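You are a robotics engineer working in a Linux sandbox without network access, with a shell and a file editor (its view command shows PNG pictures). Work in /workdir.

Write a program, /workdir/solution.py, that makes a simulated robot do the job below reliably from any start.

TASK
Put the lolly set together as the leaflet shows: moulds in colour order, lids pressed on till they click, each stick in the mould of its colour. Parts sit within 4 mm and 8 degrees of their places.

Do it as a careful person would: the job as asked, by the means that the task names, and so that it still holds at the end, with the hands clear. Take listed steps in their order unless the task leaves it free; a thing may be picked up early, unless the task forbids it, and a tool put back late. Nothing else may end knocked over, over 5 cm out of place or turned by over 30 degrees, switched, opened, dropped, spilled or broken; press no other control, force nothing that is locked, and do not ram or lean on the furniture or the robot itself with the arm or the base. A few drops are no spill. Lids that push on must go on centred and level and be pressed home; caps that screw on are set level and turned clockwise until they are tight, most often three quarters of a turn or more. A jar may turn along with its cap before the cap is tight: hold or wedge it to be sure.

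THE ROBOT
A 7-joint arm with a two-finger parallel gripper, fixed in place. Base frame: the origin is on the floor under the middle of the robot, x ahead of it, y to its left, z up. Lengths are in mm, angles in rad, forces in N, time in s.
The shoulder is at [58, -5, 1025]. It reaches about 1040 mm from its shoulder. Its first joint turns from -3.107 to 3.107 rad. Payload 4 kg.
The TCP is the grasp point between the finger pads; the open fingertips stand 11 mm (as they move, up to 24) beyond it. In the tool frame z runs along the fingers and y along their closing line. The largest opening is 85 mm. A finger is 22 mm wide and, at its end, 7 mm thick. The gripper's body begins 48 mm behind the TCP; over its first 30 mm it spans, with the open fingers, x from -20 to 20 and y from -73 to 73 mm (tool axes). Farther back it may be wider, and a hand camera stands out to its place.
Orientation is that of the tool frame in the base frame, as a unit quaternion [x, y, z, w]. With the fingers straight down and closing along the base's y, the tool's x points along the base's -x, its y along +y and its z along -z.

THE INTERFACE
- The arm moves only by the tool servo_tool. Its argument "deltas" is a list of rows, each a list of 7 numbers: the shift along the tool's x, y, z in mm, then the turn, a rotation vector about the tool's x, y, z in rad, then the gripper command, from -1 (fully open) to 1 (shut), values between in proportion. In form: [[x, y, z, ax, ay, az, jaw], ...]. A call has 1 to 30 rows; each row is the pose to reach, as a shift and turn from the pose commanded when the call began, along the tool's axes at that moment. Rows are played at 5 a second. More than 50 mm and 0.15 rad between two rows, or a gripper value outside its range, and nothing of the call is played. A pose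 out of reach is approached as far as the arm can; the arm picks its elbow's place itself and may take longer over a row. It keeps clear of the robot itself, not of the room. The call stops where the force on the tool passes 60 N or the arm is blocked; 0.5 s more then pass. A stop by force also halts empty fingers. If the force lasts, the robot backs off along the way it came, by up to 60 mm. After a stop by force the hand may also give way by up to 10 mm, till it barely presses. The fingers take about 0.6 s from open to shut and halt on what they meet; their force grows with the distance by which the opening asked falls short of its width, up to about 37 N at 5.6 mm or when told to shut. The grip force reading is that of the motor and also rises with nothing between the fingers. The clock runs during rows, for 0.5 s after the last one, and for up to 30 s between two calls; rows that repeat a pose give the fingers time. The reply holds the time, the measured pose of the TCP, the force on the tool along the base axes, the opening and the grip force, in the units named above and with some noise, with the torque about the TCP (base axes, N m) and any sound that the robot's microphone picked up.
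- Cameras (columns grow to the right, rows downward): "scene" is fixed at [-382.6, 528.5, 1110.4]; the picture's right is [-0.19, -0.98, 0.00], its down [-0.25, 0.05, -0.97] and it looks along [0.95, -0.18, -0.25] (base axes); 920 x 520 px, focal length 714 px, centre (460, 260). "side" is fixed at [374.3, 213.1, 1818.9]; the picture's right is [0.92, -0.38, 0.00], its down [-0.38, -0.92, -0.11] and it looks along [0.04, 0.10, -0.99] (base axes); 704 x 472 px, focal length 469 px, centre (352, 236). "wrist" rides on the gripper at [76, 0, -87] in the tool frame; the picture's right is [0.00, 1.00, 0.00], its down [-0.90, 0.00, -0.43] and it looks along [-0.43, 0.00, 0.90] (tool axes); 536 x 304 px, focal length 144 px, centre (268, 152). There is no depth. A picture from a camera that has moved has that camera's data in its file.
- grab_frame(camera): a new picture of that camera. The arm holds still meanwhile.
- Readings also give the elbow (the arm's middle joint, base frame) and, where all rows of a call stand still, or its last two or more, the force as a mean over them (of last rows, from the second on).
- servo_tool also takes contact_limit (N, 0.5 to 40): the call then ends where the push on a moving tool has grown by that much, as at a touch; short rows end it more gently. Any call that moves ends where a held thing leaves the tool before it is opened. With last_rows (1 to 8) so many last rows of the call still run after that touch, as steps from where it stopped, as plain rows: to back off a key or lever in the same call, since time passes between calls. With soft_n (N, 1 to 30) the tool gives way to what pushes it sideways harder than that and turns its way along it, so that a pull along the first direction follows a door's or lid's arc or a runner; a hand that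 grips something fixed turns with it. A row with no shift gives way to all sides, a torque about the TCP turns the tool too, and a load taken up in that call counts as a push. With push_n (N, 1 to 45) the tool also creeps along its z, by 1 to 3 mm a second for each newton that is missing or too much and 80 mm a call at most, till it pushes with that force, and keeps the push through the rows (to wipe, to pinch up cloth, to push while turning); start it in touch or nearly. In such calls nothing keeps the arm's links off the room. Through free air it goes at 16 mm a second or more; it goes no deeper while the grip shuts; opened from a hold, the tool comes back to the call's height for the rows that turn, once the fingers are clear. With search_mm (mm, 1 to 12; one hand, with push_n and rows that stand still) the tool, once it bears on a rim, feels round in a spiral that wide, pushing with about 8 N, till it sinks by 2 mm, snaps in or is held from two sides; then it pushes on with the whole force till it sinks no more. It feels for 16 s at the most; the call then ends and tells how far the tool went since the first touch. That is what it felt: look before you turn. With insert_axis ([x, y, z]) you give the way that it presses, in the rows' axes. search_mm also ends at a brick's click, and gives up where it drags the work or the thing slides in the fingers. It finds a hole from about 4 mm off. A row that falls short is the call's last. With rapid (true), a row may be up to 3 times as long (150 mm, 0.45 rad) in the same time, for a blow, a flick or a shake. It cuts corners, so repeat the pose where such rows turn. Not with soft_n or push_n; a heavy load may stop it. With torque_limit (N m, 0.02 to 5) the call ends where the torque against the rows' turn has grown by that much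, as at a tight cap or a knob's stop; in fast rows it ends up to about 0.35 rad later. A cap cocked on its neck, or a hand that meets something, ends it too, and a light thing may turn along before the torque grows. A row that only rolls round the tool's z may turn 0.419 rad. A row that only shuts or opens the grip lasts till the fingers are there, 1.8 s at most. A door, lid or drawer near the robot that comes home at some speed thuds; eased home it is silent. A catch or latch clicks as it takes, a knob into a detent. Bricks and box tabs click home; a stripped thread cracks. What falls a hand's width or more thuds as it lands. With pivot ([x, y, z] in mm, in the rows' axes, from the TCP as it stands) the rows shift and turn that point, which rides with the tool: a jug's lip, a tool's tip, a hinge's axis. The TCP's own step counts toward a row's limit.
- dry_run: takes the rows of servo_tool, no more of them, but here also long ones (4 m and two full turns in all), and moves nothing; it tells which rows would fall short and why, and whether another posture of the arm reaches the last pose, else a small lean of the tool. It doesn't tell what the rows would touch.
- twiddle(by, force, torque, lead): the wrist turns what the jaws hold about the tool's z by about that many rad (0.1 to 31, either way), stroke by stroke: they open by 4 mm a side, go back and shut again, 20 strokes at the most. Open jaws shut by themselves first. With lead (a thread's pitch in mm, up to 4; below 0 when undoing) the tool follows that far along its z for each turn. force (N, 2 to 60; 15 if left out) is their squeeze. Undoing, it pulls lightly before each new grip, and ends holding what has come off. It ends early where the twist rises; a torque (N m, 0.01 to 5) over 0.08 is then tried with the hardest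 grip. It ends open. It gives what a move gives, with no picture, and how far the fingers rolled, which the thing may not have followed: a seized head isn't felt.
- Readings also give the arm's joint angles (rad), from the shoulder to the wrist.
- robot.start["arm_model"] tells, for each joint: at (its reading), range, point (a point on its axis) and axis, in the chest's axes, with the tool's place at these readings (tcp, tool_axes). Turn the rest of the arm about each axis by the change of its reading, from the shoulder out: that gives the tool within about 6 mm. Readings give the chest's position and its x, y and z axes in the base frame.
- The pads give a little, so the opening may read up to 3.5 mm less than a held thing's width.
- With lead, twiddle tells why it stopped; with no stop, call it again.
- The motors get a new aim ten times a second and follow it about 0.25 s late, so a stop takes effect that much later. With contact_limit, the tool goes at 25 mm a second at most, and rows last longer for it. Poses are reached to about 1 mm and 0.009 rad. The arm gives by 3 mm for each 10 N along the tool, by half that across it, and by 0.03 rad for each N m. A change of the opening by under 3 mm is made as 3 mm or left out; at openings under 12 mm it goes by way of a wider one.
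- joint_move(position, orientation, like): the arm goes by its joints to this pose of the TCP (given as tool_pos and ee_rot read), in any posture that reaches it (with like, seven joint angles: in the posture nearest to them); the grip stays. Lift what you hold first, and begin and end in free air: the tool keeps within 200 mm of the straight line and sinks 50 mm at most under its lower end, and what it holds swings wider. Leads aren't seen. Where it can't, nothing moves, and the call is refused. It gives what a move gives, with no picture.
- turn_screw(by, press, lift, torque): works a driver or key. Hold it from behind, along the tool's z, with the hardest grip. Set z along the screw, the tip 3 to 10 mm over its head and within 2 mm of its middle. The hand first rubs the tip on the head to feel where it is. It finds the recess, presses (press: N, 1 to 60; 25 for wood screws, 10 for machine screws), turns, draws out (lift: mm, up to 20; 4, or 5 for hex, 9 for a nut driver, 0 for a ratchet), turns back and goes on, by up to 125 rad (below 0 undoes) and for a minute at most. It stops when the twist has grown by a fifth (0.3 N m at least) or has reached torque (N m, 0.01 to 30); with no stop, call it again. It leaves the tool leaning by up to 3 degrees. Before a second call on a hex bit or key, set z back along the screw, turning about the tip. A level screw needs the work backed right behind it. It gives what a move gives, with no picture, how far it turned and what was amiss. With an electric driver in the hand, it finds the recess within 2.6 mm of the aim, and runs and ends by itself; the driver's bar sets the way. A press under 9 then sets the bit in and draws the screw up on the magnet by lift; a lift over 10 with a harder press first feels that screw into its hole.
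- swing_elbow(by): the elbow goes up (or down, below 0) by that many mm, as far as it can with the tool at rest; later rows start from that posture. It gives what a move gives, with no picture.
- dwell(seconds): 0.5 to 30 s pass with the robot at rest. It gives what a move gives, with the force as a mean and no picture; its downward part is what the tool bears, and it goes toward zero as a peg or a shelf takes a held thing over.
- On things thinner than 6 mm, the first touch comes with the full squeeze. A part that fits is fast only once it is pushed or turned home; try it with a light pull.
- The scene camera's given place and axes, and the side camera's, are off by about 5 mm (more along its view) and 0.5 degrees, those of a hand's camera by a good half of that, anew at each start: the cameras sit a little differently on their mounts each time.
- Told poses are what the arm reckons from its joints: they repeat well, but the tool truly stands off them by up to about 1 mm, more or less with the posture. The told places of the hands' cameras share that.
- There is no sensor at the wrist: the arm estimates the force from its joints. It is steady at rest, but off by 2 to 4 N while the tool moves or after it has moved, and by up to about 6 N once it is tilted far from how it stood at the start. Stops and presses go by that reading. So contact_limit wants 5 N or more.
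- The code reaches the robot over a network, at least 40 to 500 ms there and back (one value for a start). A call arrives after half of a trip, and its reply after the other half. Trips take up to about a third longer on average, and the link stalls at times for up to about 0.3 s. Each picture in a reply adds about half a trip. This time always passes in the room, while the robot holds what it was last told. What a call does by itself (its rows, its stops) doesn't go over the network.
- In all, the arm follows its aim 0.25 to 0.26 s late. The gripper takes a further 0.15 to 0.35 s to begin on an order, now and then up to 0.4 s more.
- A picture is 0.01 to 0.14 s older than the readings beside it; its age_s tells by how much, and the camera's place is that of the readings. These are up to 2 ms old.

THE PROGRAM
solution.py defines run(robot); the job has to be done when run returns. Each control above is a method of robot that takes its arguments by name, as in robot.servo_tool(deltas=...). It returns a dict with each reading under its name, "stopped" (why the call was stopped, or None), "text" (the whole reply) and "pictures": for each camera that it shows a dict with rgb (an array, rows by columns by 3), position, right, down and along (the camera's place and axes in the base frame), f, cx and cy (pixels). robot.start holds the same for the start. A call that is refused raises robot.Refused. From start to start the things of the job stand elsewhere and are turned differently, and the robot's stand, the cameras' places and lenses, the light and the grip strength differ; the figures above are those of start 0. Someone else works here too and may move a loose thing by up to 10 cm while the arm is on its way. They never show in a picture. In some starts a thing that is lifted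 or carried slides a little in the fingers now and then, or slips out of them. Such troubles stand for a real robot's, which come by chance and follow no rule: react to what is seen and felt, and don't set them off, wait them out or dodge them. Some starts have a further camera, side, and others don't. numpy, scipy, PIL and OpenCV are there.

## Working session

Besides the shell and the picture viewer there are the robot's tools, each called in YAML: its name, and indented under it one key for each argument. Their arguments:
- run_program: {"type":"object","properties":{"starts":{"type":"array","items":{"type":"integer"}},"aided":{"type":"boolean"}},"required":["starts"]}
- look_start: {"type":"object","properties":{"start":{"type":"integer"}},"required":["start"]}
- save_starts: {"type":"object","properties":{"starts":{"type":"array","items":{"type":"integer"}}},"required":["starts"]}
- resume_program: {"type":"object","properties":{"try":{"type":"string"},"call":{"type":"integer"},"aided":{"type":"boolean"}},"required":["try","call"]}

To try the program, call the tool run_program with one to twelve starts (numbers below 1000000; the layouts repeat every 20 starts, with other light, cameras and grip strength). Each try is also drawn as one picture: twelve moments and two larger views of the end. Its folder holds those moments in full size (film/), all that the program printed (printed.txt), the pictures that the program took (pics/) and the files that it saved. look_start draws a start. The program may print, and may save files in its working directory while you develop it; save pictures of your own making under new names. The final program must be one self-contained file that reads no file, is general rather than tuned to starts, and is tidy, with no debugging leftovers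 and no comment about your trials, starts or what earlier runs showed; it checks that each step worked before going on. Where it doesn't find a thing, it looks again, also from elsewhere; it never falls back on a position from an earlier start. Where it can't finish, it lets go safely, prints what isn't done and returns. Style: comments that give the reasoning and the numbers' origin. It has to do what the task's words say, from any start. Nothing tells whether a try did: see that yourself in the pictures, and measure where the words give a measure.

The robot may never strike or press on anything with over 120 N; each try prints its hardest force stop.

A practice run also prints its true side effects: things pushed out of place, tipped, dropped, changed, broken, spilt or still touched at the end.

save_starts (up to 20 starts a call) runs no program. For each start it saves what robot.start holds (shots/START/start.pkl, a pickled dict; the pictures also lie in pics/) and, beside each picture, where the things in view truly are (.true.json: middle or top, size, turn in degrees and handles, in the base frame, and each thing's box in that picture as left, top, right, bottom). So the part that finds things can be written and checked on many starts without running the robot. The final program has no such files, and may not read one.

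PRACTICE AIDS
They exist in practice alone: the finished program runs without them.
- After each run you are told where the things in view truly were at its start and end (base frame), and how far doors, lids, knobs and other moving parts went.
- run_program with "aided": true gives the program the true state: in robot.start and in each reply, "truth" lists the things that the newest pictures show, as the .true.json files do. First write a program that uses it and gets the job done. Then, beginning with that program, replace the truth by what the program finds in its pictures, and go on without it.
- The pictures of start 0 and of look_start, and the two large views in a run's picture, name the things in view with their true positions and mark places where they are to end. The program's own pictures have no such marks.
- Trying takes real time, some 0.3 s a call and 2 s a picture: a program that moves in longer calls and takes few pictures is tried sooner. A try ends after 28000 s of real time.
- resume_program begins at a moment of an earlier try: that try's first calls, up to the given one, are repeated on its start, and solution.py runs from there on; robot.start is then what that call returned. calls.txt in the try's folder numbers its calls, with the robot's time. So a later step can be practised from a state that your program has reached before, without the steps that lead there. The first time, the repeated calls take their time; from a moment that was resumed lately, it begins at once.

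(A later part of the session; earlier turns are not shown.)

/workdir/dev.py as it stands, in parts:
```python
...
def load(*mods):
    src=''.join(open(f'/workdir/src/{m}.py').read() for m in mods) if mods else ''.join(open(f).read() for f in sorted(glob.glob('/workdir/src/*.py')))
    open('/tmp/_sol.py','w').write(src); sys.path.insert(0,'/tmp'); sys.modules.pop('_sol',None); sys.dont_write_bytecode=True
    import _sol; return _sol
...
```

```bash
cd /workdir; cat src/c_vision.py src/d_arm.py
```

```text
# ----------------------------------------------------------------------------
# Pictures of the hand camera, and matching shapes to them
# ----------------------------------------------------------------------------

# Left to right in the leaflet, with the rack's dark badge at the front.
COLOURS = ("red", "orange", "yellow", "green", "blue")
# Hue range (degrees) and least saturation. Wood has hue 33 and saturation 0.3 to 0.5.
HUES = {"red": (-20, 15, 0.42), "orange": (15, 38, 0.58), "yellow": (41, 68, 0.36),
        "green": (80, 150, 0.28), "blue": (200, 235, 0.36)}
GREY, WOOD, HAND = 5, 6, 7


def white_balance(rgb):
    """Gains that make the many near-grey things of the room grey."""
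    pixels, gain = rgb[::2, ::2].reshape(-1, 3).astype(float), np.ones(3)
    pixels = pixels[(pixels.max(1) > 80) & (pixels.max(1) < 245)]
    for limit in (0.25, 0.15, 0.1, 0.07):
        now = pixels * gain
        mean = pixels[np.ptp(now, axis=1) < limit * now.max(1)].mean(0)
        gain = mean.mean() / mean
    return gain


def camera_pose(picture):
    return pose(np.array([picture[axis] for axis in ("right", "down", "along")]).T, picture["position"])


class View:
    """One picture, each pixel labelled. `mount` is the camera's pose on the tool."""

    def __init__(self, picture, gain, tool, width, mount):
        self.tool = tool
        self.focal, self.centre = picture["f"], np.array([picture["cx"], picture["cy"]]) - 0.5
        rgb = (picture["rgb"] * gain).astype(np.float32)
        self.size = np.array(rgb.shape[1::-1])
        self.whiteness = np.log(rgb.min(2) + 10)
        smooth = cv2.GaussianBlur(rgb, (0, 0), 0.6)
        # Brightness, red against green, yellow against blue.
        self.tones = smooth @ np.array([[0.58, 0.71, 0.41], [0.58, -0.71, 0.41], [0.58, 0, -0.82]], np.float32)
        hue, saturation, value = cv2.split(cv2.cvtColor(smooth / 255, cv2.COLOR_RGB2HSV))
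        hue = (hue + 30) % 360 - 30
        self.label = np.full(hue.shape, GREY, np.uint8)
        self.label[(hue > 15) & (hue < 50) & (saturation > 0.17)] = WOOD
        for index, colour in enumerate(COLOURS):
            low, high, least = HUES[colour]
            self.label[(hue >= low) & (hue < high) & (saturation > least) & (value * saturation > 0.06)] = index
        self.hand = hand_solids(width)[:7]  # the rest of it is behind the camera
        self.set_mount(mount)

    def set_mount(self, mount):
        self.eye = self.tool @ mount
        self.back = inverse(self.eye)
        covered = np.zeros(self.label.shape, np.uint8)
        for solid in self.hand:
            outline = self.pixels(carry(self.tool, solid.corners))
            cv2.fillConvexPoly(covered, cv2.convexHull(np.round(outline).astype(np.int32)), 1)
        covered = cv2.dilate(covered, np.ones((5, 5))) > 0
        self.framed = np.pad(np.where(covered, np.uint8(HAND), self.label), 1, constant_values=HAND)

    def project(self, local):
        return local[..., :2] / np.maximum(local[..., 2:], 5.0) * self.focal + self.centre

    def pixels(self, points):
        return self.project(carry(self.back, points))

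    def labels(self, points):
        """The label at each point's pixel; HAND where the hand or the frame hides it."""
        uv = np.clip(np.round(self.pixels(points)), -1, self.size).astype(np.int32) + 1
        return self.framed[uv[..., 1], uv[..., 0]]

    def on_plane(self, uv, height):
        """Where the pixels' sight lines meet a level plane."""
        rays = np.c_[(np.asarray(uv) - self.centre) / self.focal, np.ones(len(uv))] @ self.eye[:3, :3].T
        return self.eye[:3, 3] + rays * ((height - self.eye[2, 3]) / np.minimum(rays[:, 2:], -1e-3))


def sample(image, uv, how=cv2.INTER_LINEAR):
    return cv2.remap(image, uv.astype(np.float32), None, how, borderMode=cv2.BORDER_REPLICATE)


def hidden(eye, points, bodies):
    """Which points are behind any of the (pose, solids) bodies."""
    result = np.zeros(len(points), bool)
    if not len(points):
        return result
    middle = points.mean(0)
    spread, ray = norm(points - middle, axis=1).max(), middle - eye
    for place, solids in bodies:
        back = inverse(place)
        for solid in solids:
            centre = carry(place, solid.middle) - eye
            nearest = ray * np.clip(centre @ ray / (ray @ ray), 0, 1)
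            if norm(centre - nearest) < solid.radius + spread:
                result |= solid.hides(carry(back, eye), carry(back, points))
    return result


def find_edges(shape, label, view, place, others, reach):
    """For each edge point in sight, the likeliest edge across it within `reach` pixels.
    Returns the points, their image normals, the edges' pixels, strengths and weights."""
    eye = view.eye[:3, 3]
    sight = carry(inverse(place), eye) - shape.points
    sight /= norm(sight, axis=1)[:, None]
    one, two = (sight * shape.face1).sum(1), (sight * shape.face2).sum(1)
    outline = one * two < 0
    index = np.flatnonzero(outline | (shape.crease & (np.minimum(one, two) > 0.15)))
    local = view.back @ place
    uv = view.project(carry(local, shape.points[index]))
    keep = ((uv > 3) & (uv < view.size - 4)).all(1) & (carry(local, shape.points[index])[:, 2] > 25)
    keep &= ~hidden(eye, carry(place, shape.points[index]),
                    [(place, shape.solids), (view.tool, view.hand), *others])
    index, uv = index[keep], uv[keep]
    if len(index) < 3:
        return None
    along = view.project(carry(local, shape.points[index] + shape.along[index])) - uv
    scale = np.maximum(norm(along, axis=1), 1e-6)
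    along /= scale[:, None]
    normal = along[:, ::-1] * [1, -1]
    normal *= np.where(((uv - view.project(carry(local, shape.inside[index]))) * normal).sum(1) < 0, -1, 1)[:, None]

    steps = np.arange(-np.ceil(reach) - 2, np.ceil(reach) + 2.1, 0.5)
    line = uv[:, None] + normal[:, None] * steps[:, None]
    profile = sum(sample(view.tones, line + along[:, None] * side) for side in (-1, 0, 1)) / 3
    slope = profile[:, 2:] - profile[:, :-2]
    coloured, mark = label < GREY, shape.mark[index, None]
    # Shadows and highlights hug a coloured thing's outline, so go mostly by colour there.
    strength = norm(slope * [0.4 if coloured else 1, 1.5, 1.5], axis=2)
    strength = np.where(mark, np.maximum(slope[..., 0], 0), strength)
    own = (sample(view.label, line, cv2.INTER_NEAREST) == label).astype(float)
    inner = (own[:, :-6] + own[:, 1:-5]) / 2
    outer = (own[:, 6:] + own[:, 5:-1]) / 2
    gate = 0.2 + 0.8 * inner * (np.where(mark, 1, 1 - outer) if coloured else 1)
    left, middle, right = strength[:, 1:-3], strength[:, 2:-2], strength[:, 3:-1]
    steps = steps[3:-3]
    merit = np.where((middle >= left) & (middle > right), np.sqrt(middle) * gate, 0) * np.exp(-(steps / reach) ** 2)
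    best = np.arange(len(index)), merit.argmax(1)
    bend = np.minimum(left[best] - 2 * middle[best] + right[best], -1e-6)
    offset = steps[best[1]] + 0.25 * np.clip((left[best] - right[best]) / bend, -1, 1)
    # Grain gives slopes up to about 4 grey levels a pixel; 14 is a plain edge.
    firm = np.clip((middle[best] - 4) / 10, 0, 1) * gate[best] * (merit[best] > 0)
    return shape.points[index], normal, uv + normal * offset[:, None], firm, np.minimum(scale, 1.0)


class Fit:
    """Moves a shape until its edges lie on those of the pictures.

    `place(x, view)` gives the shape's pose for the numbers x, which start at 0 and
    are expected within `spread`. `support` is the share of edges that were met.
    """

    def __init__(self, shape, label, views, place, spread, others=(), reaches=(4, 3, 2, 1.5, 1.2)):
        spread = np.array(spread, float)
        self.x, self.support, self.seen, self.sigma = np.zeros(len(spread)), 0.0, 0.0, spread
        for reach in reaches:
            found = [(v, find_edges(shape, label, v, place(self.x, v), others, reach)) for v in views]
            found = [(v, edges) for v, edges in found if edges]
            if not found:
                return
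            firm, weight = (np.concatenate([edges[k] for _, edges in found]) for k in (3, 4))

            def misses(x):
                return np.concatenate([
                    ((v.project(carry(v.back @ place(x, v), points)) - target) * normal).sum(1)
                    for v, (points, normal, target, _, _) in found])

            miss = misses(self.x)
            slopes = np.array([(misses(self.x + step) - miss) * 100 for step in np.diag(spread / 100)]).T
            move = np.zeros(len(spread))
            for width in (reach, reach / 2, reach / 3):
                # Neighbouring points err together, so each counts as good to 0.7 pixel only.
                trust = firm * weight / (1 + ((miss + slopes @ move) / width) ** 2) ** 2 / 0.7 ** 2
                normal_matrix = slopes.T @ (slopes * trust[:, None]) + np.eye(len(spread))
                move = -np.linalg.solve(normal_matrix, slopes.T @ (trust * miss) + self.x / spread)
            self.x = self.x + move * spread
            self.miss = miss + slopes @ move
            self.seen = weight.sum()
            self.support = (firm * weight * np.exp(-(self.miss / 0.8) ** 2)).sum() / self.seen
            self.sigma = np.sqrt(np.diag(np.linalg.inv(normal_matrix))) * spread


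def fit_pose(shape, label, views, start, spread, others=(), reaches=(4, 3, 2, 1.5, 1.2)):
    """Fit a thing at rest. `spread` is (sideways, height, tilt, yaw), in the base's axes."""
    def place(x, _=None):
        return shift(*start[:3, 3]) @ nudge(x) @ pose(start[:3, :3])

    side, height, tilt, yaw = spread
    fit = Fit(shape, label, views, place, (side, side, height, tilt, tilt, yaw), others, reaches)
    fit.pose = place(fit.x)
    return fit


# ----------------------------------------------------------------------------
# The arm
# ----------------------------------------------------------------------------

class Trouble(Exception):
    """A step did not go as planned; the caller looks again and tries anew."""


class Kinematics:
    """The arm with its elbow up, which is how it likes to stand."""

    def __init__(self, start):
        model = start["arm_model"]
        points = np.array(model["point"], float)
        self.shoulder = np.array(start["chest position"]) + [*points[0, :2], points[1, 2]]
        self.upper = norm(points[3] - points[1])
        self.fore = norm(points[5] - points[3])
        self.hand = norm(np.array(model["tcp"]) - points[5])

    def bearing(self, pos):
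        return np.arctan2(pos[..., 1] - self.shoulder[1], pos[..., 0] - self.shoulder[0])

    def around(self, bearing, radius, z):
        return np.array([self.shoulder[0] + radius * np.cos(bearing),
                         self.shoulder[1] + radius * np.sin(bearing), z])

    def stance(self, pos, lean):
        """The hand at pos, leaning outward, with the camera on its far side."""
        bearing = self.bearing(pos)
        return hand_pose(pos, bearing + np.pi, np.array([np.sin(bearing), -np.cos(bearing), 0]) * lean)

    def posture(self, tools):
        """Length left to stretch, bend of the wrist and its roll, for one pose or many."""
        fingers = tools[..., :3, 2]
        wrist = tools[..., :3, 3] - self.hand * fingers - self.shoulder
        span, level = norm(wrist, axis=-1), norm(wrist[..., :2], axis=-1)
        at_wrist = np.arccos(np.clip(
            (self.fore ** 2 + span ** 2 - self.upper ** 2) / (2 * self.fore * span), -1, 1))
        slope = np.arctan2(wrist[..., 2], level) - at_wrist
        forearm = np.stack([wrist[..., 0] / level * np.cos(slope),
                            wrist[..., 1] / level * np.cos(slope), np.sin(slope)], -1)
        bend = np.arccos(np.clip((forearm * fingers).sum(-1), -1, 1))
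        hinge = np.cross(fingers, forearm)
        roll = -np.arctan2((hinge * tools[..., :3, 0]).sum(-1), (hinge * tools[..., :3, 1]).sum(-1))
        return self.upper + self.fore - span, bend, roll

    def reaches(self, tools, spare=12.0):
        """The wrist bends to 2.04 rad and rolls to 3.05; keep off both, off the
        straight wrist, and off the tightly folded elbow."""
        slack, bend, roll = self.posture(tools)
        return (slack > spare) & (slack < 420) & (bend > 0.4) & (bend < 1.95) & (abs(roll) < 2.75)


def jaw_command(width):
    """Opening against command, as the gripper's own readings give it."""
    return float(np.interp(width, [0, 8.3, 17.3, 30.1, 41.9, 64.0, 85.1],
                           [1, 0.8, 0.6, 0.3, 0, -0.5, -1]))


def between(start, end, step=35.0, angle=0.13):
    """Even steps from start (left out) to end; the rows' limits are 50 mm and 0.15 rad."""
    delta = inverse(start) @ end
    six = np.r_[delta[:3, 3], rotvec(delta)]
    count = int(max(norm(six[:3]) / step, norm(six[3:]) / angle) - 1e-6) + 1
    return [start @ nudge(six * k / count) for k in range(1, count + 1)]


class Arm:
    """Absolute moves on top of servo_tool, whose rows count from the commanded pose.
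    `at` is the measured pose and `aim` the best guess at the commanded one."""

    def __init__(self, robot):
        self.robot = robot
        self.kin = Kinematics(robot.start)
        self.heard = ""
        self.take(robot.start)
        self.aim = self.at.copy()
        self.jaw = jaw_command(self.width)

    def take(self, reply):
        self.reply = reply
        self.at = pose(Rotation.from_quat(reply["ee_rot"]).as_matrix(), reply["tool_pos"])
        self.width = reply["gripper_width"]
        self.force = np.array(reply.get("mean force", reply["force"]), float)
        self.heard += "".join(line for line in reply.get("text", "").splitlines() if line.startswith("heard"))

    def play(self, poses, **options):
        """Run through the poses; returns why the arm stopped early, or None."""
        poses = list(poses)
        while poses:
            back, rows = inverse(self.aim), []
            for target in poses[:30]:
                step = back @ target
                if rows and norm(rotvec(step)) > 2.8:  # a rotation vector flips at pi
                    break
                rows.append([*step[:3, 3], *rotvec(step), self.jaw])
            self.take(self.robot.servo_tool(deltas=np.array(rows).tolist(), **options))
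            line, poses = [self.aim] + poses[:len(rows)], poses[len(rows):]
            why = self.reply["stopped"] or ("out of reach" if "out of reach" in self.reply["text"] else None)
            if why:
                self.aim = self.stop_on(line) if "row's line" in why else self.at.copy()
                return why
            self.aim = line[-1]
        return None

    def stop_on(self, line):
        """After a touch the commanded pose lies on the rows' line, beside the tool."""
        fine = [p for a, b in zip(line, line[1:]) for p in between(a, b, 0.2, 0.01)]
        return min(fine, key=lambda p: norm(p[:3, 3] - self.at[:3, 3]))

    def fly(self, poses):
        """A move through free air, at whose end the arm stands still."""
        why = self.play(poses + poses[-1:])
        if why:
            raise Trouble(f"the arm stopped on its way: {why}")
        # Friction leaves the tool about 0.4 mm off its aim at random. What is left
        # over after several moves is an error in the guess, and is taken out of it.
        off = inverse(self.aim) @ self.at
        share = 0.3 if norm(off[:3, 3]) < 2 and norm(rotvec(off)) < 0.015 else 1.0
        self.aim = self.aim @ nudge(np.r_[off[:3, 3], rotvec(off)] * share)

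    def line(self, target, step=25.0):
        self.fly(between(self.aim, target, step))

    def feel(self, target, step=4.0, limit=6.0):
        """Toward the target until something pushes back; tells whether it did."""
        why = self.play(between(self.aim, target, step), contact_limit=limit)
        if why and "force" not in why:
            raise Trouble(f"the arm stopped: {why}")
        return bool(why)

    def set_jaw(self, width):
        self.jaw = jaw_command(width)
        self.play([self.aim])

    def path(self, start, end, height):
        """Up to that height, across and down. The hand turns the way round that the last
        joint allows, and is drawn in wherever the arm would be overstretched."""
        kin = self.kin
        (head0, lean0), (head1, lean1) = heading_and_lean(start), heading_and_lean(end)
        roll0, roll1 = kin.posture(start)[2], kin.posture(end)[2]
        if abs(roll0) > 2.75:  # near its ends only the joint itself tells which end it is
            joint = self.reply["joint angles"][6]
            roll0 = joint + wrap(roll0 - joint)
        rough = roll1 - roll0 + wrap(kin.bearing(end[:3, 3]) - kin.bearing(start[:3, 3]))
        swing = rough + wrap(head1 - head0 - rough)
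        begin, finish = (np.r_[p[:2, 3], height] for p in (start, end))
        count = int(max(norm(finish - begin) / 35, np.hypot(swing, norm(lean1 - lean0)) / 0.13)) + 1
        across = [hand_pose(begin * (1 - s) + finish * s, head0 + swing * s, lean0 * (1 - s) + lean1 * s)
                  for s in np.arange(count + 1) / count]
        poses = [start]
        for here in between(start, across[0], 25) + across[1:] + between(across[-1], end, 25)[:-1]:
            for _ in range(80):
                slack, bend, _ = kin.posture(here)
                if slack > 8 and bend < 1.97 and slack < 440:
                    break
                bearing = kin.bearing(here[:3, 3])
                here = shift(*np.array([np.cos(bearing), np.sin(bearing), 0]) * (3 if slack >= 440 else -3)) @ here
            poses += between(poses[-1], here, 45.0, 0.145)
        return poses[1:] + between(poses[-1], end, 45.0, 0.145)
```

```bash
cd /workdir; cat src/e_find.py
```

```text
# ----------------------------------------------------------------------------
# Finding things from several pictures, with no idea yet of where they are
# ----------------------------------------------------------------------------

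class Thing:
    def __init__(self, name, shape, label=GREY, place=None):
        self.name, self.shape, self.label, self.pose = name, shape, label, place
        self.home = False  # sits where the leaflet wants it

    def distance(self, points):
        return self.shape.distance(carry(inverse(self.pose), points))

    def corners(self):
        return carry(self.pose, self.shape.corners)


def first(pair):
    return pair[0]


def bodies(things):
    return [(thing.pose, thing.shape.solids) for thing in things]


def table_height(views, kin, bearing, top):
    """The level plane on which the pictures agree best about what is wood."""
    turns, radii = np.meshgrid(bearing + np.linspace(-0.9, 0.9, 120), np.linspace(300, 900, 80))
    scores = {}
    for z in np.arange(top - 600, top - 120, 4.0):
        labels = [v.labels(kin.around(turns, radii, z + 0 * radii).transpose(1, 2, 0)) for v in views]
        pairs = [((a == WOOD) & (b != HAND), (b == WOOD) & (a != HAND)) for a, b in zip(labels, labels[1:])]
        scores[z] = sum((a & b).sum() for a, b in pairs) / (sum((a | b).sum() for a, b in pairs) + 100)
    return max(scores, key=scores.get)


class Plan:
    """The table as seen from straight above, pieced together from the pictures."""

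    STEP = 2.5

    def __init__(self, views, area):
        self.views = views
        spans = [np.arange(area[:, k].min(), area[:, k].max(), self.STEP) for k in (0, 1)]
        self.xy = np.stack(np.meshgrid(*spans, indexing="ij"), -1)

    def level(self, z):
        return np.dstack([self.xy, np.full(self.xy.shape[:2], z)])

    def blend(self, z, feature):
        """The mean of feature(view, points) at that height; nearer pictures count more."""
        points, total, weights = self.level(z), 0, 0
        for view in self.views:
            weight = (view.labels(points) != HAND) * (300 / norm(points - view.eye[:3, 3], axis=2)) ** 3
            total, weights = total + weight * feature(view, points), weights + weight
        return total / (weights + 1e-4)

    def wood(self, z):
        """From 1 on bare wood to -1 off it; 0 where no picture shows the place."""
        return self.blend(z, lambda view, points: 2.0 * (view.labels(points) == WOOD) - 1)

    def edges(self, z):
        """Edges as complex numbers at twice their normal's angle, so that dark-to-light
        and light-to-dark add up (the rack is shiny) while grain and clutter cancel."""
        def feature(view, points):
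            along_x, along_y = np.gradient(sample(view.tones, view.pixels(points)), axis=(0, 1))
            slope = along_x + 1j * along_y
            return (slope ** 2).sum(2) / ((abs(slope) ** 2).sum(2) + 6.0 ** 2)
        return ndimage.gaussian_filter(self.blend(z, feature), 0.8)

    def matches(self, image, points, weights, yaws, z, count=1, apart=20.0, spin=0):
        """The best (score, pose) of a pattern of weighted points, turned and shifted."""
        size = [fft.next_fast_len(n + int(abs(points).max() * 1.5 / self.STEP)) for n in image.shape]
        spectrum = fft.fft2(image.astype(np.complex64), size)
        best, best_yaw = np.full(image.shape, -np.inf), np.zeros(image.shape)
        for yaw in yaws:
            cells = np.round(points[:, :2] @ turn(0, 0, yaw)[:2, :2].T / self.STEP).astype(int)
            kernel = np.zeros(size, np.complex64)
            np.add.at(kernel, tuple(cells.T), weights * np.exp(1j * spin * yaw))
            score = fft.ifft2(spectrum * fft.fft2(kernel).conj()).real[:image.shape[0], :image.shape[1]]
            best_yaw[score > best] = yaw
            best = np.maximum(best, score)
        found = []
        for _ in range(count):
            cell = np.unravel_index(best.argmax(), best.shape)
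            found.append((best[cell], flat_pose(*self.xy[cell], z, best_yaw[cell])))
            best[norm(self.xy - self.xy[cell], axis=2) < apart] = -np.inf
        return found

    def outline(self, shape, z, count=1, apart=20.0):
        """Places where the edges of the shape's top show, its origin being at height z."""
        top = shape.points[:, 2].max()
        upper = shape.points[:, 2] > top - 0.1
        weights = -(shape.along[upper] @ [1, 1j, 0]) ** 2 / upper.sum()
        return self.matches(self.edges(z + top), shape.points[upper], weights,
                            np.arange(0, np.pi, 0.045), z, count, apart, spin=2)

    def patch(self, image, solid, rim, yaws, z, count=1, apart=20.0):
        """Places where the image is higher under the solid than on a rim around it."""
        span = np.arange(-solid.radius - rim, solid.radius + rim, self.STEP / 2)
        points = np.stack(np.meshgrid(span, span, [0.0]), -1).reshape(-1, 3) + solid.middle
        gap = solid.distance(points)
        inner, outer = (gap < 0) & (gap > -4 * rim), (gap > 1) & (gap < rim)
        keep = inner | outer
        weights = inner / inner.sum() - outer / outer.sum()
        return self.matches(image, points[keep], weights[keep], yaws, z, count, apart)


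def nearest_views(views, place, count=4):
    """The closest pictures that have this place in frame."""
    showing = [v for v in views if v.labels(place[:3, 3]) != HAND]
    return sorted(showing, key=lambda v: norm(v.eye[:3, 3] - place[:3, 3]))[:count]


def best_fit(shape, label, views, guesses, others):
    """Fits each guess with all six freedoms, and polishes the one that meets most edges."""
    near = nearest_views(views, guesses[0])
    fits = [fit_pose(shape, label, near, guess, (6, 5, 0.12, 0.15), others, (4, 3, 2)) for guess in guesses]
    best = max(fits, key=lambda fit: fit.support)
    return fit_pose(shape, label, near, best.pose, (3, 3, 0.06, 0.06), others, (2, 1.5, 1.2))


def find_leaflet(plan, wood, table, toward):
    """Its lower edge is the one straight line of that length with wood before it and
    beside it, and none behind it. It faces the robot, give or take 0.8 rad."""
    x, y = (a.ravel() for a in np.meshgrid(np.arange(-232, 233, 2.0), np.arange(-21, 44, 2.0)))
    sheet, front = (abs(x) < 210) & (y > 0), (abs(x) < 210) & (y < 0)
    sides = (abs(x) > 212) & (y < 20)
    weights = 0.35 * front / front.sum() + 0.2 * sides / sides.sum() - 0.45 * sheet / sheet.sum()
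    return plan.matches(wood, np.c_[x, y], weights, toward - np.pi / 2 + np.arange(-0.8, 0.8, 0.025), table)[0]


def find_lids(plan, table, allowed, others, wanted):
    """Lids are small patches whiter than their surroundings. Each is then fitted lying
    flat, resting askew on a mat's edge, and as it may land after a fall."""
    white = plan.blend(table + 19, lambda view, points: sample(view.whiteness, view.pixels(points)))
    around = plan.level(table + 19)
    off_limits = ~allowed(around) | (white < 1)
    for thing in others:
        if thing.shape is HOLDER:
            off_limits |= thing.distance(around) < 4
    white = np.where(off_limits, 0, white - np.median(white[~off_limits]))
    askew = [turn(0.3 * np.cos(a), 0.3 * np.sin(a), 0) for a in np.arange(6) * np.pi / 3]
    fits = []
    for score, place in plan.patch(white, LID.solids[0], 7, np.arange(0, np.pi, 0.13), table + 13, 16, 24.0):
        if score < 0.1 or len(fits) >= wanted + 2:
            break
        if any(thing.distance(place[:3, 3] + 5 * UP) < 8 for thing in others if thing.shape is not MAT):
            continue
        guesses = [raised(place, 2), raised(place, -6)] + [place @ lean for lean in askew]
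        fit = best_fit(LID, GREY, plan.views, guesses, bodies(others))
        if fit.support < 0.6:
            fallen = [raised(place, 5) @ turn(0, side * np.pi / 2, 0) for side in (1, -1)]
            fallen += [raised(place, up) @ turn(0, np.pi, 0) for up in (2, -6)]
            fit = max(fit, best_fit(LID, GREY, plan.views, fallen, bodies(others)), key=lambda f: f.support)
        if fit.support > 0.4 and all(norm(fit.pose[:3, 3] - f.pose[:3, 3]) > 18 for f in fits):
            fits.append(fit)
    return sorted(fits, key=lambda fit: -fit.support)[:wanted]


class Silhouette:
    """The blots of one colour that lie on some points, to judge poses by."""

    def __init__(self, views, label, points, radius):
        self.windows = []
        middle = points.mean(0)
        for view in views:
            uv = np.round(view.pixels(points)[view.labels(points) == label]).astype(int)
            if not len(uv):
                continue
            frame = view.pixels(middle + box(*[both(radius)] * 3))
            low, high = (np.clip(corner, 0, view.size).astype(int) for corner in (frame.min(0), frame.max(0) + 1))
            window = np.s_[low[1]:high[1], low[0]:high[0]]
            labels = view.framed[1:-1, 1:-1]
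            blots = ndimage.label(labels == label)[0]
            blot = np.isin(blots[window], blots[uv[:, 1], uv[:, 0]])
            # The hand hides the part, and one of another colour does so half of the time.
            counted = np.select([labels[window] == HAND, (labels[window] < GREY) & ~blot], [0, 0.5], 1)
            if blot.any():
                self.windows.append((view, low, blot, blot.sum(), counted))

    def overlap(self, shape, place):
        """Intersection over union, as a mean over the pictures."""
        total = 0.0
        for view, corner, blot, area, counted in self.windows:
            drawn, local = np.zeros(blot.shape, np.uint8), view.back @ place
            for solid in shape.solids:
                outline = (view.project(carry(local, solid.corners)) - corner) * 8
                cv2.fillConvexPoly(drawn, cv2.convexHull(outline.astype(np.int32)), 1, shift=3)
            common = np.count_nonzero(drawn & blot)
            total += common / (counted[drawn > 0].sum() + area - common)
        return total / max(len(self.windows), 2)


class ColourSpace:
    """For each small cell above the table, how many pictures show it in each colour."""

    def __init__(self, plan, table, allowed):
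        self.views, self.table = plan.views, table
        self.points = np.stack([plan.level(z)[::2, ::2] for z in table + np.arange(3, 170, 5)], 2)
        self.hits = np.zeros((len(COLOURS), *self.points.shape[:3]), np.uint8)
        self.misses = np.zeros(self.points.shape[:3], np.uint8)
        for view in plan.views:
            labels = view.labels(self.points)
            self.misses += (labels == GREY) | (labels == WOOD)
            self.hits += labels == np.arange(len(COLOURS))[:, None, None, None]
        self.allowed = allowed(self.points)

    def find(self, part, others):
        """The fit of the mould or stick, or None."""
        hits = self.hits[part.label]
        clusters = ndimage.label((hits >= 2) & (hits > 2 * self.misses) & self.allowed)[0]
        fits = []
        for index in np.argsort(-np.bincount(clusters.ravel(), hits.ravel())[1:])[:4]:
            cloud = self.points[clusters == index + 1]
            for other in others:
                if other.label == part.label:
                    cloud = cloud[other.distance(cloud) > 12]
            guesses = self.guesses(part, cloud) if len(cloud) >= 12 else []
            top = max(map(first, guesses), default=0)
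            if top > 0.45:
                close = [place for score, place in guesses if score > top - 0.1]
                fit = best_fit(part.shape, part.label, self.views, close, bodies(others))
                fit.overlap = top
                fits.append((top + fit.support, fit))
        return max(fits, key=first, default=(0, None))[1]

    def guesses(self, part, cloud):
        """Tries the part standing, upside down, lying and aslant, in twelve turns each.
        Each round shifts the guesses in finer steps and drops the worse half."""
        shape, middle = part.shape, cloud.mean(0)
        blots = Silhouette(nearest_views(self.views, shift(*middle), 5), part.label, cloud, 70)
        longest = np.linalg.svd(cloud - middle, full_matrices=False)[2][0]
        heading, slant = np.arctan2(longest[1], longest[0]), np.arccos(longest[2])

        def scored(place):
            # Things don't sink into the table, and seldom rest on more than a mat.
            gap = carry(place, shape.corners)[:, 2].min() - self.table
            return blots.overlap(shape, place) - 0.06 * (gap > 16) - 0.03 * max(-gap - 4, 0), place

        pool = []
        for tilt in (0, np.pi, np.pi / 2, -np.pi / 2, slant, slant + np.pi):
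            for roll in np.arange(12) * np.pi / 12:
                place = shift(*middle) @ turn(0, 0, heading) @ turn(0, tilt, 0) @ turn(0, 0, roll)
                place = place @ shift(*-shape.solids[0].middle)
                rest = raised(place, self.table + 6 - carry(place, shape.corners)[:, 2].min())
                pool.append(max(scored(place), scored(rest), key=first))
        for step, keep in ((8, 36), (4, 16), (2, 6)):
            pool = sorted(pool, key=first, reverse=True)[:keep]
            if pool[0][0] < 0.5 - step / 25:  # the wrong size altogether
                return []
            for move in np.vstack([np.eye(3), -np.eye(3)] * 2) * step:
                pool = [max(guess, scored(shift(*move) @ guess[1]), key=first) for guess in pool]
        return pool
```

```bash
cd /workdir; cat src/f_scene.py; cat dev_tail.py ex7.py dev.py
```

```text
# ----------------------------------------------------------------------------
# What stands where
# ----------------------------------------------------------------------------

def settled(place):
    """A fit that is within 5 degrees of upright is taken to stand flat."""
    return flat_pose(*place[:3, 3], yaw_of(place)) if tilt_of(place) < 0.09 else place


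class Scene:
    """Everything on the table, as the hand camera has seen it."""

    def __init__(self, robot, arm):
        self.robot, self.arm, self.kin = robot, arm, arm.kin
        picture = robot.start["pictures"]["wrist"]
        self.gain = white_balance(picture["rgb"])
        self.told = inverse(arm.at) @ camera_pose(picture)
        self.mount = self.told
        self.rack = Thing("rack", RACK)
        self.moulds = [Thing(f"{colour} mould", MOULD, k) for k, colour in enumerate(COLOURS)]
        self.sticks = [Thing(f"{colour} stick", STICK, k) for k, colour in enumerate(COLOURS)]
        self.lids = [Thing("lid", LID) for _ in COLOURS]
        self.fixtures, self.slots, self.held = [], [], None
        self.bearing = self.kin.bearing(arm.at[:3, 3])

    def parts(self):
        return self.moulds + self.sticks + self.lids

    def things(self, *skip):
        """All that has a known place, but for what the hand holds."""
        return [thing for thing in self.fixtures + [self.rack] + self.parts()
                if thing.pose is not None and thing is not self.held and thing not in skip]

    def look(self):
        picture = self.robot.grab_frame(camera="wrist")["pictures"]["wrist"]
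        # The picture's axes have more digits than the arm's quaternion.
        tool = pose(camera_pose(picture)[:3, :3] @ self.told[:3, :3].T, self.arm.at[:3, 3])
        return View(picture, self.gain, tool, self.arm.width, self.mount)

    def look_from(self, tool):
        """For places high above everything, so the way needs no check."""
        self.arm.fly(self.arm.path(self.arm.aim, tool, max(self.arm.aim[2, 3], tool[2, 3])))
        return self.look()

    # --- the first look round

    def find_table(self):
        """Turns toward the middle of the wood, then gets its height from three pictures."""
        top = max(self.arm.at[2, 3], self.kin.shoulder[2] + 65)
        for _ in range(8):
            view = self.look_from(self.kin.stance(self.kin.around(self.bearing, 450, top), 0.3))
            wood = view.on_plane(np.argwhere(view.framed[1:-1, 1:-1] == WOOD)[:, ::-1], top - 350)
            wood = wood[norm(wood[:, :2] - self.kin.shoulder[:2], axis=1) < 850]
            if len(wood) < 1500:  # no table this way; go on round, within the first joint's range
                self.bearing = wrap(self.bearing + 1.1) * 0.9
                continue
            off = np.percentile(wrap(self.kin.bearing(wood) - self.bearing), (2, 98)).mean()
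            self.bearing += off
            if abs(off) < 0.12:
                break
        else:
            raise Trouble("no table in sight")
        self.arm.take(self.robot.swing_elbow(by=80))  # elbow fully up, as Kinematics reckons
        self.arm.aim = self.arm.at.copy()
        sides = [self.look_from(self.kin.stance(self.kin.around(self.bearing + side, 450, top), 0.3))
                 for side in (0.4, -0.4)]
        # The mats, 8 mm thick, pull the estimate up by about half of that.
        self.table = table_height([sides[0], view, sides[1]], self.kin, self.bearing, top) - 5
        self.area = self.kin.around(*np.meshgrid(self.bearing + np.linspace(-1.15, 1.15, 9), (300, 960)),
                                    np.zeros((2, 9))).reshape(3, -1).T

    def tour(self, skew=0.0):
        """Pictures from an inner and an outer arc, high enough to carry a part over all others."""
        stops = [(side, 420, 0.2) for side in (-0.75, 0, 0.75)]
        stops += [(side, 630, 0.42) for side in (0.7, 0.35, 0, -0.35, -0.7)]
        height = self.table + (280 if self.held else 245)
        return [self.look_from(self.kin.stance(self.kin.around(self.bearing + side + skew, radius, height), lean))
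                for side, radius, lean in stops]

    def circle(self, spot, height):
        """Pictures all round a spot. The hand leans differently in each, which is what
        tells how far along the fingers the camera sits."""
        bearing, views = self.kin.bearing(spot), []
        for heading, roll in ((-2.0, 0.4), (-0.7, -0.4), (0.7, 0.4), (2.0, -0.4)):
            level = hand_pose([*spot[:2], height], bearing + np.pi + heading)
            for lean in (roll, -roll, 0):
                tool = level @ shift(-15, 0, 70) @ turn(lean, 0, 0) @ shift(0, 0, -70)
                if self.kin.reaches(tool):
                    views.append(self.look_from(tool))
                    break
        return views

    def fit_rack(self, views, start, reaches, mount_spread=1e-3):
        """Fits the rack's place and, as far as asked, how the camera sits on the hand.
        That is off by some 3 mm and 0.005 rad from what is told."""
        def place(x, view):
            return view.eye @ inverse(nudge(x[4:])) @ view.back @ start @ flat_pose(*x[:4])

        spread = np.r_[4, 4, 4, 0.03, np.array([3, 3, 4, 0.006, 0.006, 0.006]) * mount_spread]
        seated = [part for part in self.parts() if part.home]
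        carried = [(start @ inverse(self.rack.pose) @ part.pose, part.shape.solids) for part in seated]
        fit = Fit(RACK, GREY, views, place, spread, carried, reaches)
        fit.pose = start @ flat_pose(*fit.x[:4])
        return fit

    def search_rack(self, views):
        guesses = Plan(views, self.area).outline(RACK, self.table + 33, 4, 35)
        return max((self.fit_rack(nearest_views(views, guess, 5), guess, (5, 4, 3, 2), 0.5) for _, guess in guesses),
                   key=lambda fit: fit.support)

    def calibrate(self, views):
        for reaches in ((5, 4, 3, 2), (2, 1.5, 1.2), (1.2, 1.2)):
            fit = self.fit_rack(views, self.rack.pose, reaches, 1.0)
            self.rack.pose, self.mount = fit.pose, self.mount @ nudge(fit.x[4:])
            for view in views:
                view.set_mount(self.mount)
        self.table = self.rack.pose[2, 3] - 33
        return fit.support

    def badge_side(self, views):
        """Above 0 if the dark badge, 60 x 8 mm on the base plate, is on the rack's -y side."""
        votes = []
        for side in (-1, 1):
            contrasts = []
            for view in views:
                levels = []
                for spans in (((-24, 24),), ((-60, -38), (38, 60))):
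                    xs = np.concatenate([np.linspace(*span, 12) for span in spans])
                    points = carry(self.rack.pose, [(x, side * y, -24.5) for x in xs for y in (33.5, 35, 36.5)])
                    seen = (view.labels(points) != HAND) & ~hidden(view.eye[:3, 3], points, bodies([self.rack]))
                    if seen.mean() > 0.8:
                        levels.append(np.median(sample(view.whiteness, view.pixels(points[None, seen]))))
                if len(levels) == 2:
                    contrasts.append(levels[1] - levels[0])
            votes.append(np.median(contrasts) if contrasts else 0.0)
        return votes[0] - votes[1]

    def find_fixtures(self, plan):
        wood = plan.wood(self.table + 4)
        score, place = find_leaflet(plan, wood, self.table, self.bearing)
        self.fixtures = [Thing("leaflet", LEAFLET, place=place)] * bool(score > 0.65)
        for thing in self.fixtures:
            wood[thing.distance(plan.level(self.table + 0.5)) < 1] = 0
        mats = plan.patch(-wood, MAT.solids[0], 10, np.arange(0, np.pi, 0.035), self.table, 2, 230)
        self.fixtures += [Thing("mat", MAT, place=place) for score, place in mats if score > 0.9]
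        self.fixtures += [Thing("holder", HOLDER, place=place)
                          for score, place in plan.outline(HOLDER, self.table) if score > 0.45]
        patches = ndimage.label(wood > 0.5)[0]
        top = [plan.xy[patches == np.bincount(patches.ravel())[1:].argmax() + 1]]
        top += [thing.corners()[:, :2] for thing in self.fixtures if thing.shape is MAT]
        outline = cv2.approxPolyDP(cv2.convexHull(np.vstack(top).astype(np.float32)), 5, True)
        self.rim = ConvexHull(outline[:, 0]).equations

    def off_table(self, points):
        """How far beyond the table's edge, below 0 on it."""
        return (points[..., :2] @ self.rim[:, :2].T + self.rim[:, 2]).max(-1)

    def allowed(self, points):
        """Where a part can be: on the table, and not in the leaflet with its coloured drawings."""
        result = self.off_table(points) < 45
        for thing in self.fixtures:
            if thing.shape is LEAFLET:
                result &= thing.distance(points) > 8
        return result

    def find_block(self):
        """The block lies along the row of upright sticks, which stand 47 mm apart in it."""
        spots = np.array([s.pose[:3, 3] for s in self.sticks if s.pose is not None and tilt_of(s.pose) < 0.2])
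        best = 2
        for a in spots:
            for b in spots:
                for index in range(5) if norm(b - a) > 40 else ():
                    block = flat_pose(*a[:2], self.table, np.arctan2(*(b - a)[1::-1])) @ shift(47 * (2 - index), 0, 0)
                    slots = [block @ shift(47 * k, 0, 60.5) for k in range(-2, 3)]
                    filled = sum(np.exp(-(norm(spots - slot[:3, 3], axis=1).min() / 6) ** 2) for slot in slots)
                    if filled > best:
                        best, found = filled, (block, slots)
        if best > 2:
            self.fixtures.append(Thing("block", BLOCK, place=found[0]))
            self.slots = found[1]

    def first_survey(self):
        self.find_table()
        for skew in (0, 0.15, -0.15):
            views = self.tour(skew)
            self.rack.pose = self.search_rack(views).pose
            views += self.circle(self.rack.pose[:3, 3], self.table + 200)
            support, badge = self.calibrate(views), self.badge_side(views)
            if support > 0.5 and abs(badge) > 0.2:
                break
        else:
            raise Trouble("the rack or its badge can't be made out")
        if badge < 0:
            self.rack.pose = self.rack.pose @ HALF_TURN
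        plan = Plan(views, self.area)
        self.find_fixtures(plan)
        self.find_parts(plan)
        self.find_block()
        self.find_parts(plan)

    # --- finding the parts, at first and whenever one has moved

    def confirm(self, part, views, guess):
        """The part's fit near the guess, if it is there."""
        near = nearest_views(views, guess)
        fit = fit_pose(part.shape, part.label, near, guess, (2, 1.5, 0.03, 0.05), bodies(self.things(part)), (3, 2, 1.5))
        return fit if fit.seen > 20 and fit.support > (0.5 if part.shape is LID else 0.38) else None

    def find_parts(self, plan):
        loose = [part for part in self.parts() if not part.home and part is not self.held]
        for part in loose:
            guesses = [part.pose] if part.pose is not None else []
            if part.shape is STICK:  # in a slot it faces along the block
                guesses = [slot for slot in self.slots if not guesses or norm((slot - guesses[0])[:3, 3]) < 25] + guesses
            fits = [fit for fit in (self.confirm(part, plan.views, guess) for guess in guesses) if fit]
            part.pose = settled(fits[0].pose) if fits else None
        lost = [part for part in loose if part.pose is None]
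        space = ColourSpace(plan, self.table, self.allowed) if any(part.shape is not LID for part in lost) else None
        for part in lost:
            fit = space.find(part, self.things()) if part.shape is not LID else None
            part.pose = settled(fit.pose) if fit and fit.support > 0.22 else None
        lids = [part for part in lost if part.shape is LID]
        if lids:
            for lid, fit in zip(lids, find_lids(plan, self.table, self.allowed, self.things(), len(lids))):
                lid.pose = settled(fit.pose)


import pickle as _pk, time as _tm
class _Rec:
    def __init__(s, r): s.r=r; s.start=r.start; s.Refused=r.Refused; s.log=[('start',{},r.start)]
    def __getattr__(s, n):
        f=getattr(s.r,n)
        def g(**k):
            rep=f(**k); s.log.append((n,k,rep)); return rep
        return g
_run=run
def run(robot):
    rec=_Rec(robot)
    try: _run(rec)
    finally: _pk.dump(rec.log,open('log.pkl','wb'))

def run(robot):
    arm=Arm(robot); sc=Scene(robot,arm); sc.first_survey()
    print('missing',[p.name for p in sc.parts() if p.pose is None],[f.name for f in sc.fixtures])
import pickle,glob,sys,os,time
def load(*mods):
    src=''.join(open(f'/workdir/src/{m}.py').read() for m in mods) if mods else ''.join(open(f).read() for f in sorted(glob.glob('/workdir/src/*.py')))
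    open('/tmp/_sol.py','w').write(src); sys.path.insert(0,'/tmp'); sys.modules.pop('_sol',None); sys.dont_write_bytecode=True
    import _sol; return _sol
def things(shots):
    th={}
    for s in shots:
        for t in s['truth'] or []: th[(t['name'],tuple(t['centre']))]=t
    return list(th.values())
import numpy as np
np.set_printoptions(precision=2,suppress=True,linewidth=200)
import cv2
def views_of(S,shots,M=np.eye(4)):
    g=np.mean([S.white_balance(s['pic']['rgb']) for s in shots[:3]],0)
    E0=S.pose(np.array([[0,-.9028,-.4301],[1,0,0],[0,-.4301,.9028]]),[76.3,0,-86.7])
    vs=[S.View(s['pic'],g,S.pose(S.camera_pose(s['pic'])[:3,:3]@E0[:3,:3].T,s['at'][:3,3]),s['w'],E0@M) for s in shots]
    for v,s in zip(vs,shots): v.raw=s['pic']['rgb']; v.tag=s.get('tag')
    return vs
def tpose(S,t): return S.flat_pose(*t['centre'],np.radians(t['yaw']))
def overlay(S,v,items,k=4,pad=14,size=None):
    im=cv2.resize(v.raw[:,:,::-1],None,fx=k,fy=k,interpolation=cv2.INTER_CUBIC); pts=[]
    for shape,label,T,*o in items:
        e=S.find_edges(shape,label,v,T,o[0] if o else (),1.2)
        pts.append(v.pixels(S.carry(T,shape.corners)))
        if not e: continue
        uv=v.pixels(S.carry(T,e[0]))
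        for a,b,f in zip(uv,e[2],e[3]):
            cv2.circle(im,tuple(int(x) for x in (a+.5)*k),1,(255,0,255) if f>0.3 and np.linalg.norm(a-b)<0.7 else (255,255,0),-1)
    pts=np.vstack(pts)
    if size:
        c=((pts.min(0)+pts.max(0))/2*k); return cv2.getRectSubPix(im,size,(float(np.clip(c[0],0,im.shape[1])),float(np.clip(c[1],0,im.shape[0]))))
    return im
def grid(ims,c,f='v/a.jpg'):
    ims=list(ims)
    while len(ims)%c: ims.append(ims[0]*0)
    cv2.imwrite('/workdir/'+f,np.vstack([np.hstack(ims[i:i+c]) for i in range(0,len(ims),c)]))
```

```bash
cd /workdir; cat > replay.py <<'EOF'
import pickle,numpy as np
class Replay:
    """Plays back a log: frames are handed out in order, whatever moves are asked."""
    class Refused(Exception): pass
    def __init__(s,f):
        s.log=pickle.load(open(f,'rb')); s.start=s.log[0][2]; s.i=1
    def _next(s,n):
        while s.log[s.i][0]!=n:
            if n=='servo_tool' and s.log[s.i][0]=='grab_frame':   # no more moves before the next frame: repeat the last
                j=s.i-1
                while 'tool_pos' not in s.log[j][2]: j-=1
                return s.log[j][2]
            s.i+=1
        s.i+=1; return s.log[s.i-1][2]
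    def __getattr__(s,n): return lambda **k: s._next(n)
    def truth(s):
        th={}
        for n,k,r in s.log:
            for t in r.get('truth') or []: th[(t['name'],tuple(np.round(t['centre'],0)))]=t
        return list(th.values())
EOF
python3 -c "
from replay import *
R=Replay('runs/010_start7/log.pkl')
for t in R.truth(): print({k:v for k,v in t.items() if k not in('box','boxes')})
print([ (n) for n,k,r in R.log])
print(R.log[2][2].keys()); print(R.log[1][2]['text'])
"; ls shots/7/pics
```

```text
{'name': 'lolly rack', 'centre': [419.0, 389.0, 773.0], 'size': [270.0, 80.0, 66.0], 'yaw': 6.0, 'tilt': 0, 'foot_top_z': [740.0, 806.0]}
{'name': 'red lolly mould', 'centre': [243.0, 665.0, 793.0], 'size': [24.0, 48.0, 90.0], 'yaw': -117.0, 'tilt': 0, 'foot_top_z': [748.0, 838.0]}
{'name': 'red lolly stick', 'centre': [616.0, 228.0, 800.0], 'size': [12.0, 20.0, 105.0], 'yaw': -42.0, 'tilt': 1, 'foot_top_z': [748.0, 853.0]}
{'name': 'orange lolly mould', 'centre': [128.0, 500.0, 793.0], 'size': [24.0, 48.0, 90.0], 'yaw': 61.0, 'tilt': 0, 'foot_top_z': [748.0, 838.0]}
{'name': 'orange lolly stick', 'centre': [721.0, 133.0, 800.0], 'size': [12.0, 20.0, 105.0], 'yaw': -42.0, 'tilt': 1, 'foot_top_z': [748.0, 853.0]}
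{'name': 'yellow lolly mould', 'centre': [412.0, 531.0, 751.0], 'size': [24.0, 48.0, 90.0], 'yaw': -38.0, 'tilt': 88, 'foot_top_z': [737.0, 764.0]}
{'name': 'yellow lolly stick', 'centre': [581.0, 259.0, 800.0], 'size': [12.0, 20.0, 105.0], 'yaw': -42.0, 'tilt': 1, 'foot_top_z': [748.0, 853.0]}
{'name': 'green lolly mould', 'centre': [316.0, 595.0, 793.0], 'size': [24.0, 48.0, 90.0], 'yaw': 37.0, 'tilt': 0, 'foot_top_z': [748.0, 838.0]}
{'name': 'green lolly stick', 'centre': [687.0, 164.0, 800.0], 'size': [12.0, 20.0, 105.0], 'yaw': -42.0, 'tilt': 1, 'foot_top_z': [748.0, 853.0]}
{'name': 'blue lolly mould', 'centre': [221.0, 601.0, 793.0], 'size': [24.0, 48.0, 90.0], 'yaw': -164.0, 'tilt': 0, 'foot_top_z': [748.0, 838.0]}
{'name': 'blue lolly stick', 'centre': [651.0, 196.0, 800.0], 'size': [12.0, 20.0, 105.0], 'yaw': -42.0, 'tilt': 1, 'foot_top_z': [748.0, 853.0]}
{'name': 'drip lid', 'centre': [525.0, 213.0, 755.0], 'size': [29.0, 53.0, 14.0], 'yaw': 54.0, 'tilt': 0, 'foot_top_z': [748.0, 762.0]}
{'name': 'drip lid', 'centre': [648.0, 82.0, 755.0], 'size': [29.0, 53.0, 14.0], 'yaw': -99.0, 'tilt': 0, 'foot_top_z': [748.0, 762.0]}
{'name': 'drip lid', 'centre': [510.0, 83.0, 755.0], 'size': [29.0, 53.0, 14.0], 'yaw': 4.0, 'tilt': 0, 'foot_top_z': [748.0, 762.0]}
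{'name': 'drip lid', 'centre': [565.0, 12.0, 755.0], 'size': [29.0, 53.0, 14.0], 'yaw': -86.0, 'tilt': 0, 'foot_top_z': [748.0, 762.0]}
{'name': 'drip lid', 'centre': [638.0, -1.0, 755.0], 'size': [29.0, 53.0, 14.0], 'yaw': 126.0, 'tilt': 0, 'foot_top_z': [748.0, 762.0]}
['start', 'servo_tool', 'grab_frame', 'servo_tool', 'grab_frame', 'swing_elbow', 'servo_tool', 'grab_frame', 'servo_tool', 'grab_frame', 'servo_tool', 'grab_frame', 'servo_tool', 'grab_frame', 'servo_tool', 'grab_frame', 'servo_tool', 'grab_frame', 'servo_tool', 'grab_frame', 'servo_tool', 'grab_frame', 'servo_tool', 'grab_frame', 'servo_tool', 'grab_frame', 'servo_tool', 'grab_frame', 'servo_tool', 'grab_frame', 'servo_tool', 'grab_frame', 'servo_tool', 'grab_frame']
dict_keys(['stopped', 'text', 'taken', 'truth', 'pictures'])
t: 5.1
tool_pos: [304.8, 377.5, 1090.2]
ee_rot: [0.868, 0.474, 0.13, -0.073]
force: [1.1, 0.6, -0.2]
mean force: [1.05, 0.7, -0.18]
torque: [-0.35, 0.06, 0.04]
gripper_width: 85.3
gripper_force: 0.1
joint angles: [1.122, 0.115, 0.152, 1.637, -0.031, 1.091, 0.037]
elbow: [86.0, 42.2, 1443.0]
joints allow a turn about the tool's z of: [3.142, -2.967]
chest position: [0.1, -0.1, 1024.8]
chest axes: [[1.0, 0.0, 0.0], [0.0, 1.0, 0.0], [0.0, 0.0, 1.0]]
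000_scene.json
000_scene.png
000_scene.true.json
000_side.json
000_side.png
000_side.true.json
000_wrist.json
000_wrist.png
000_wrist.true.json
```

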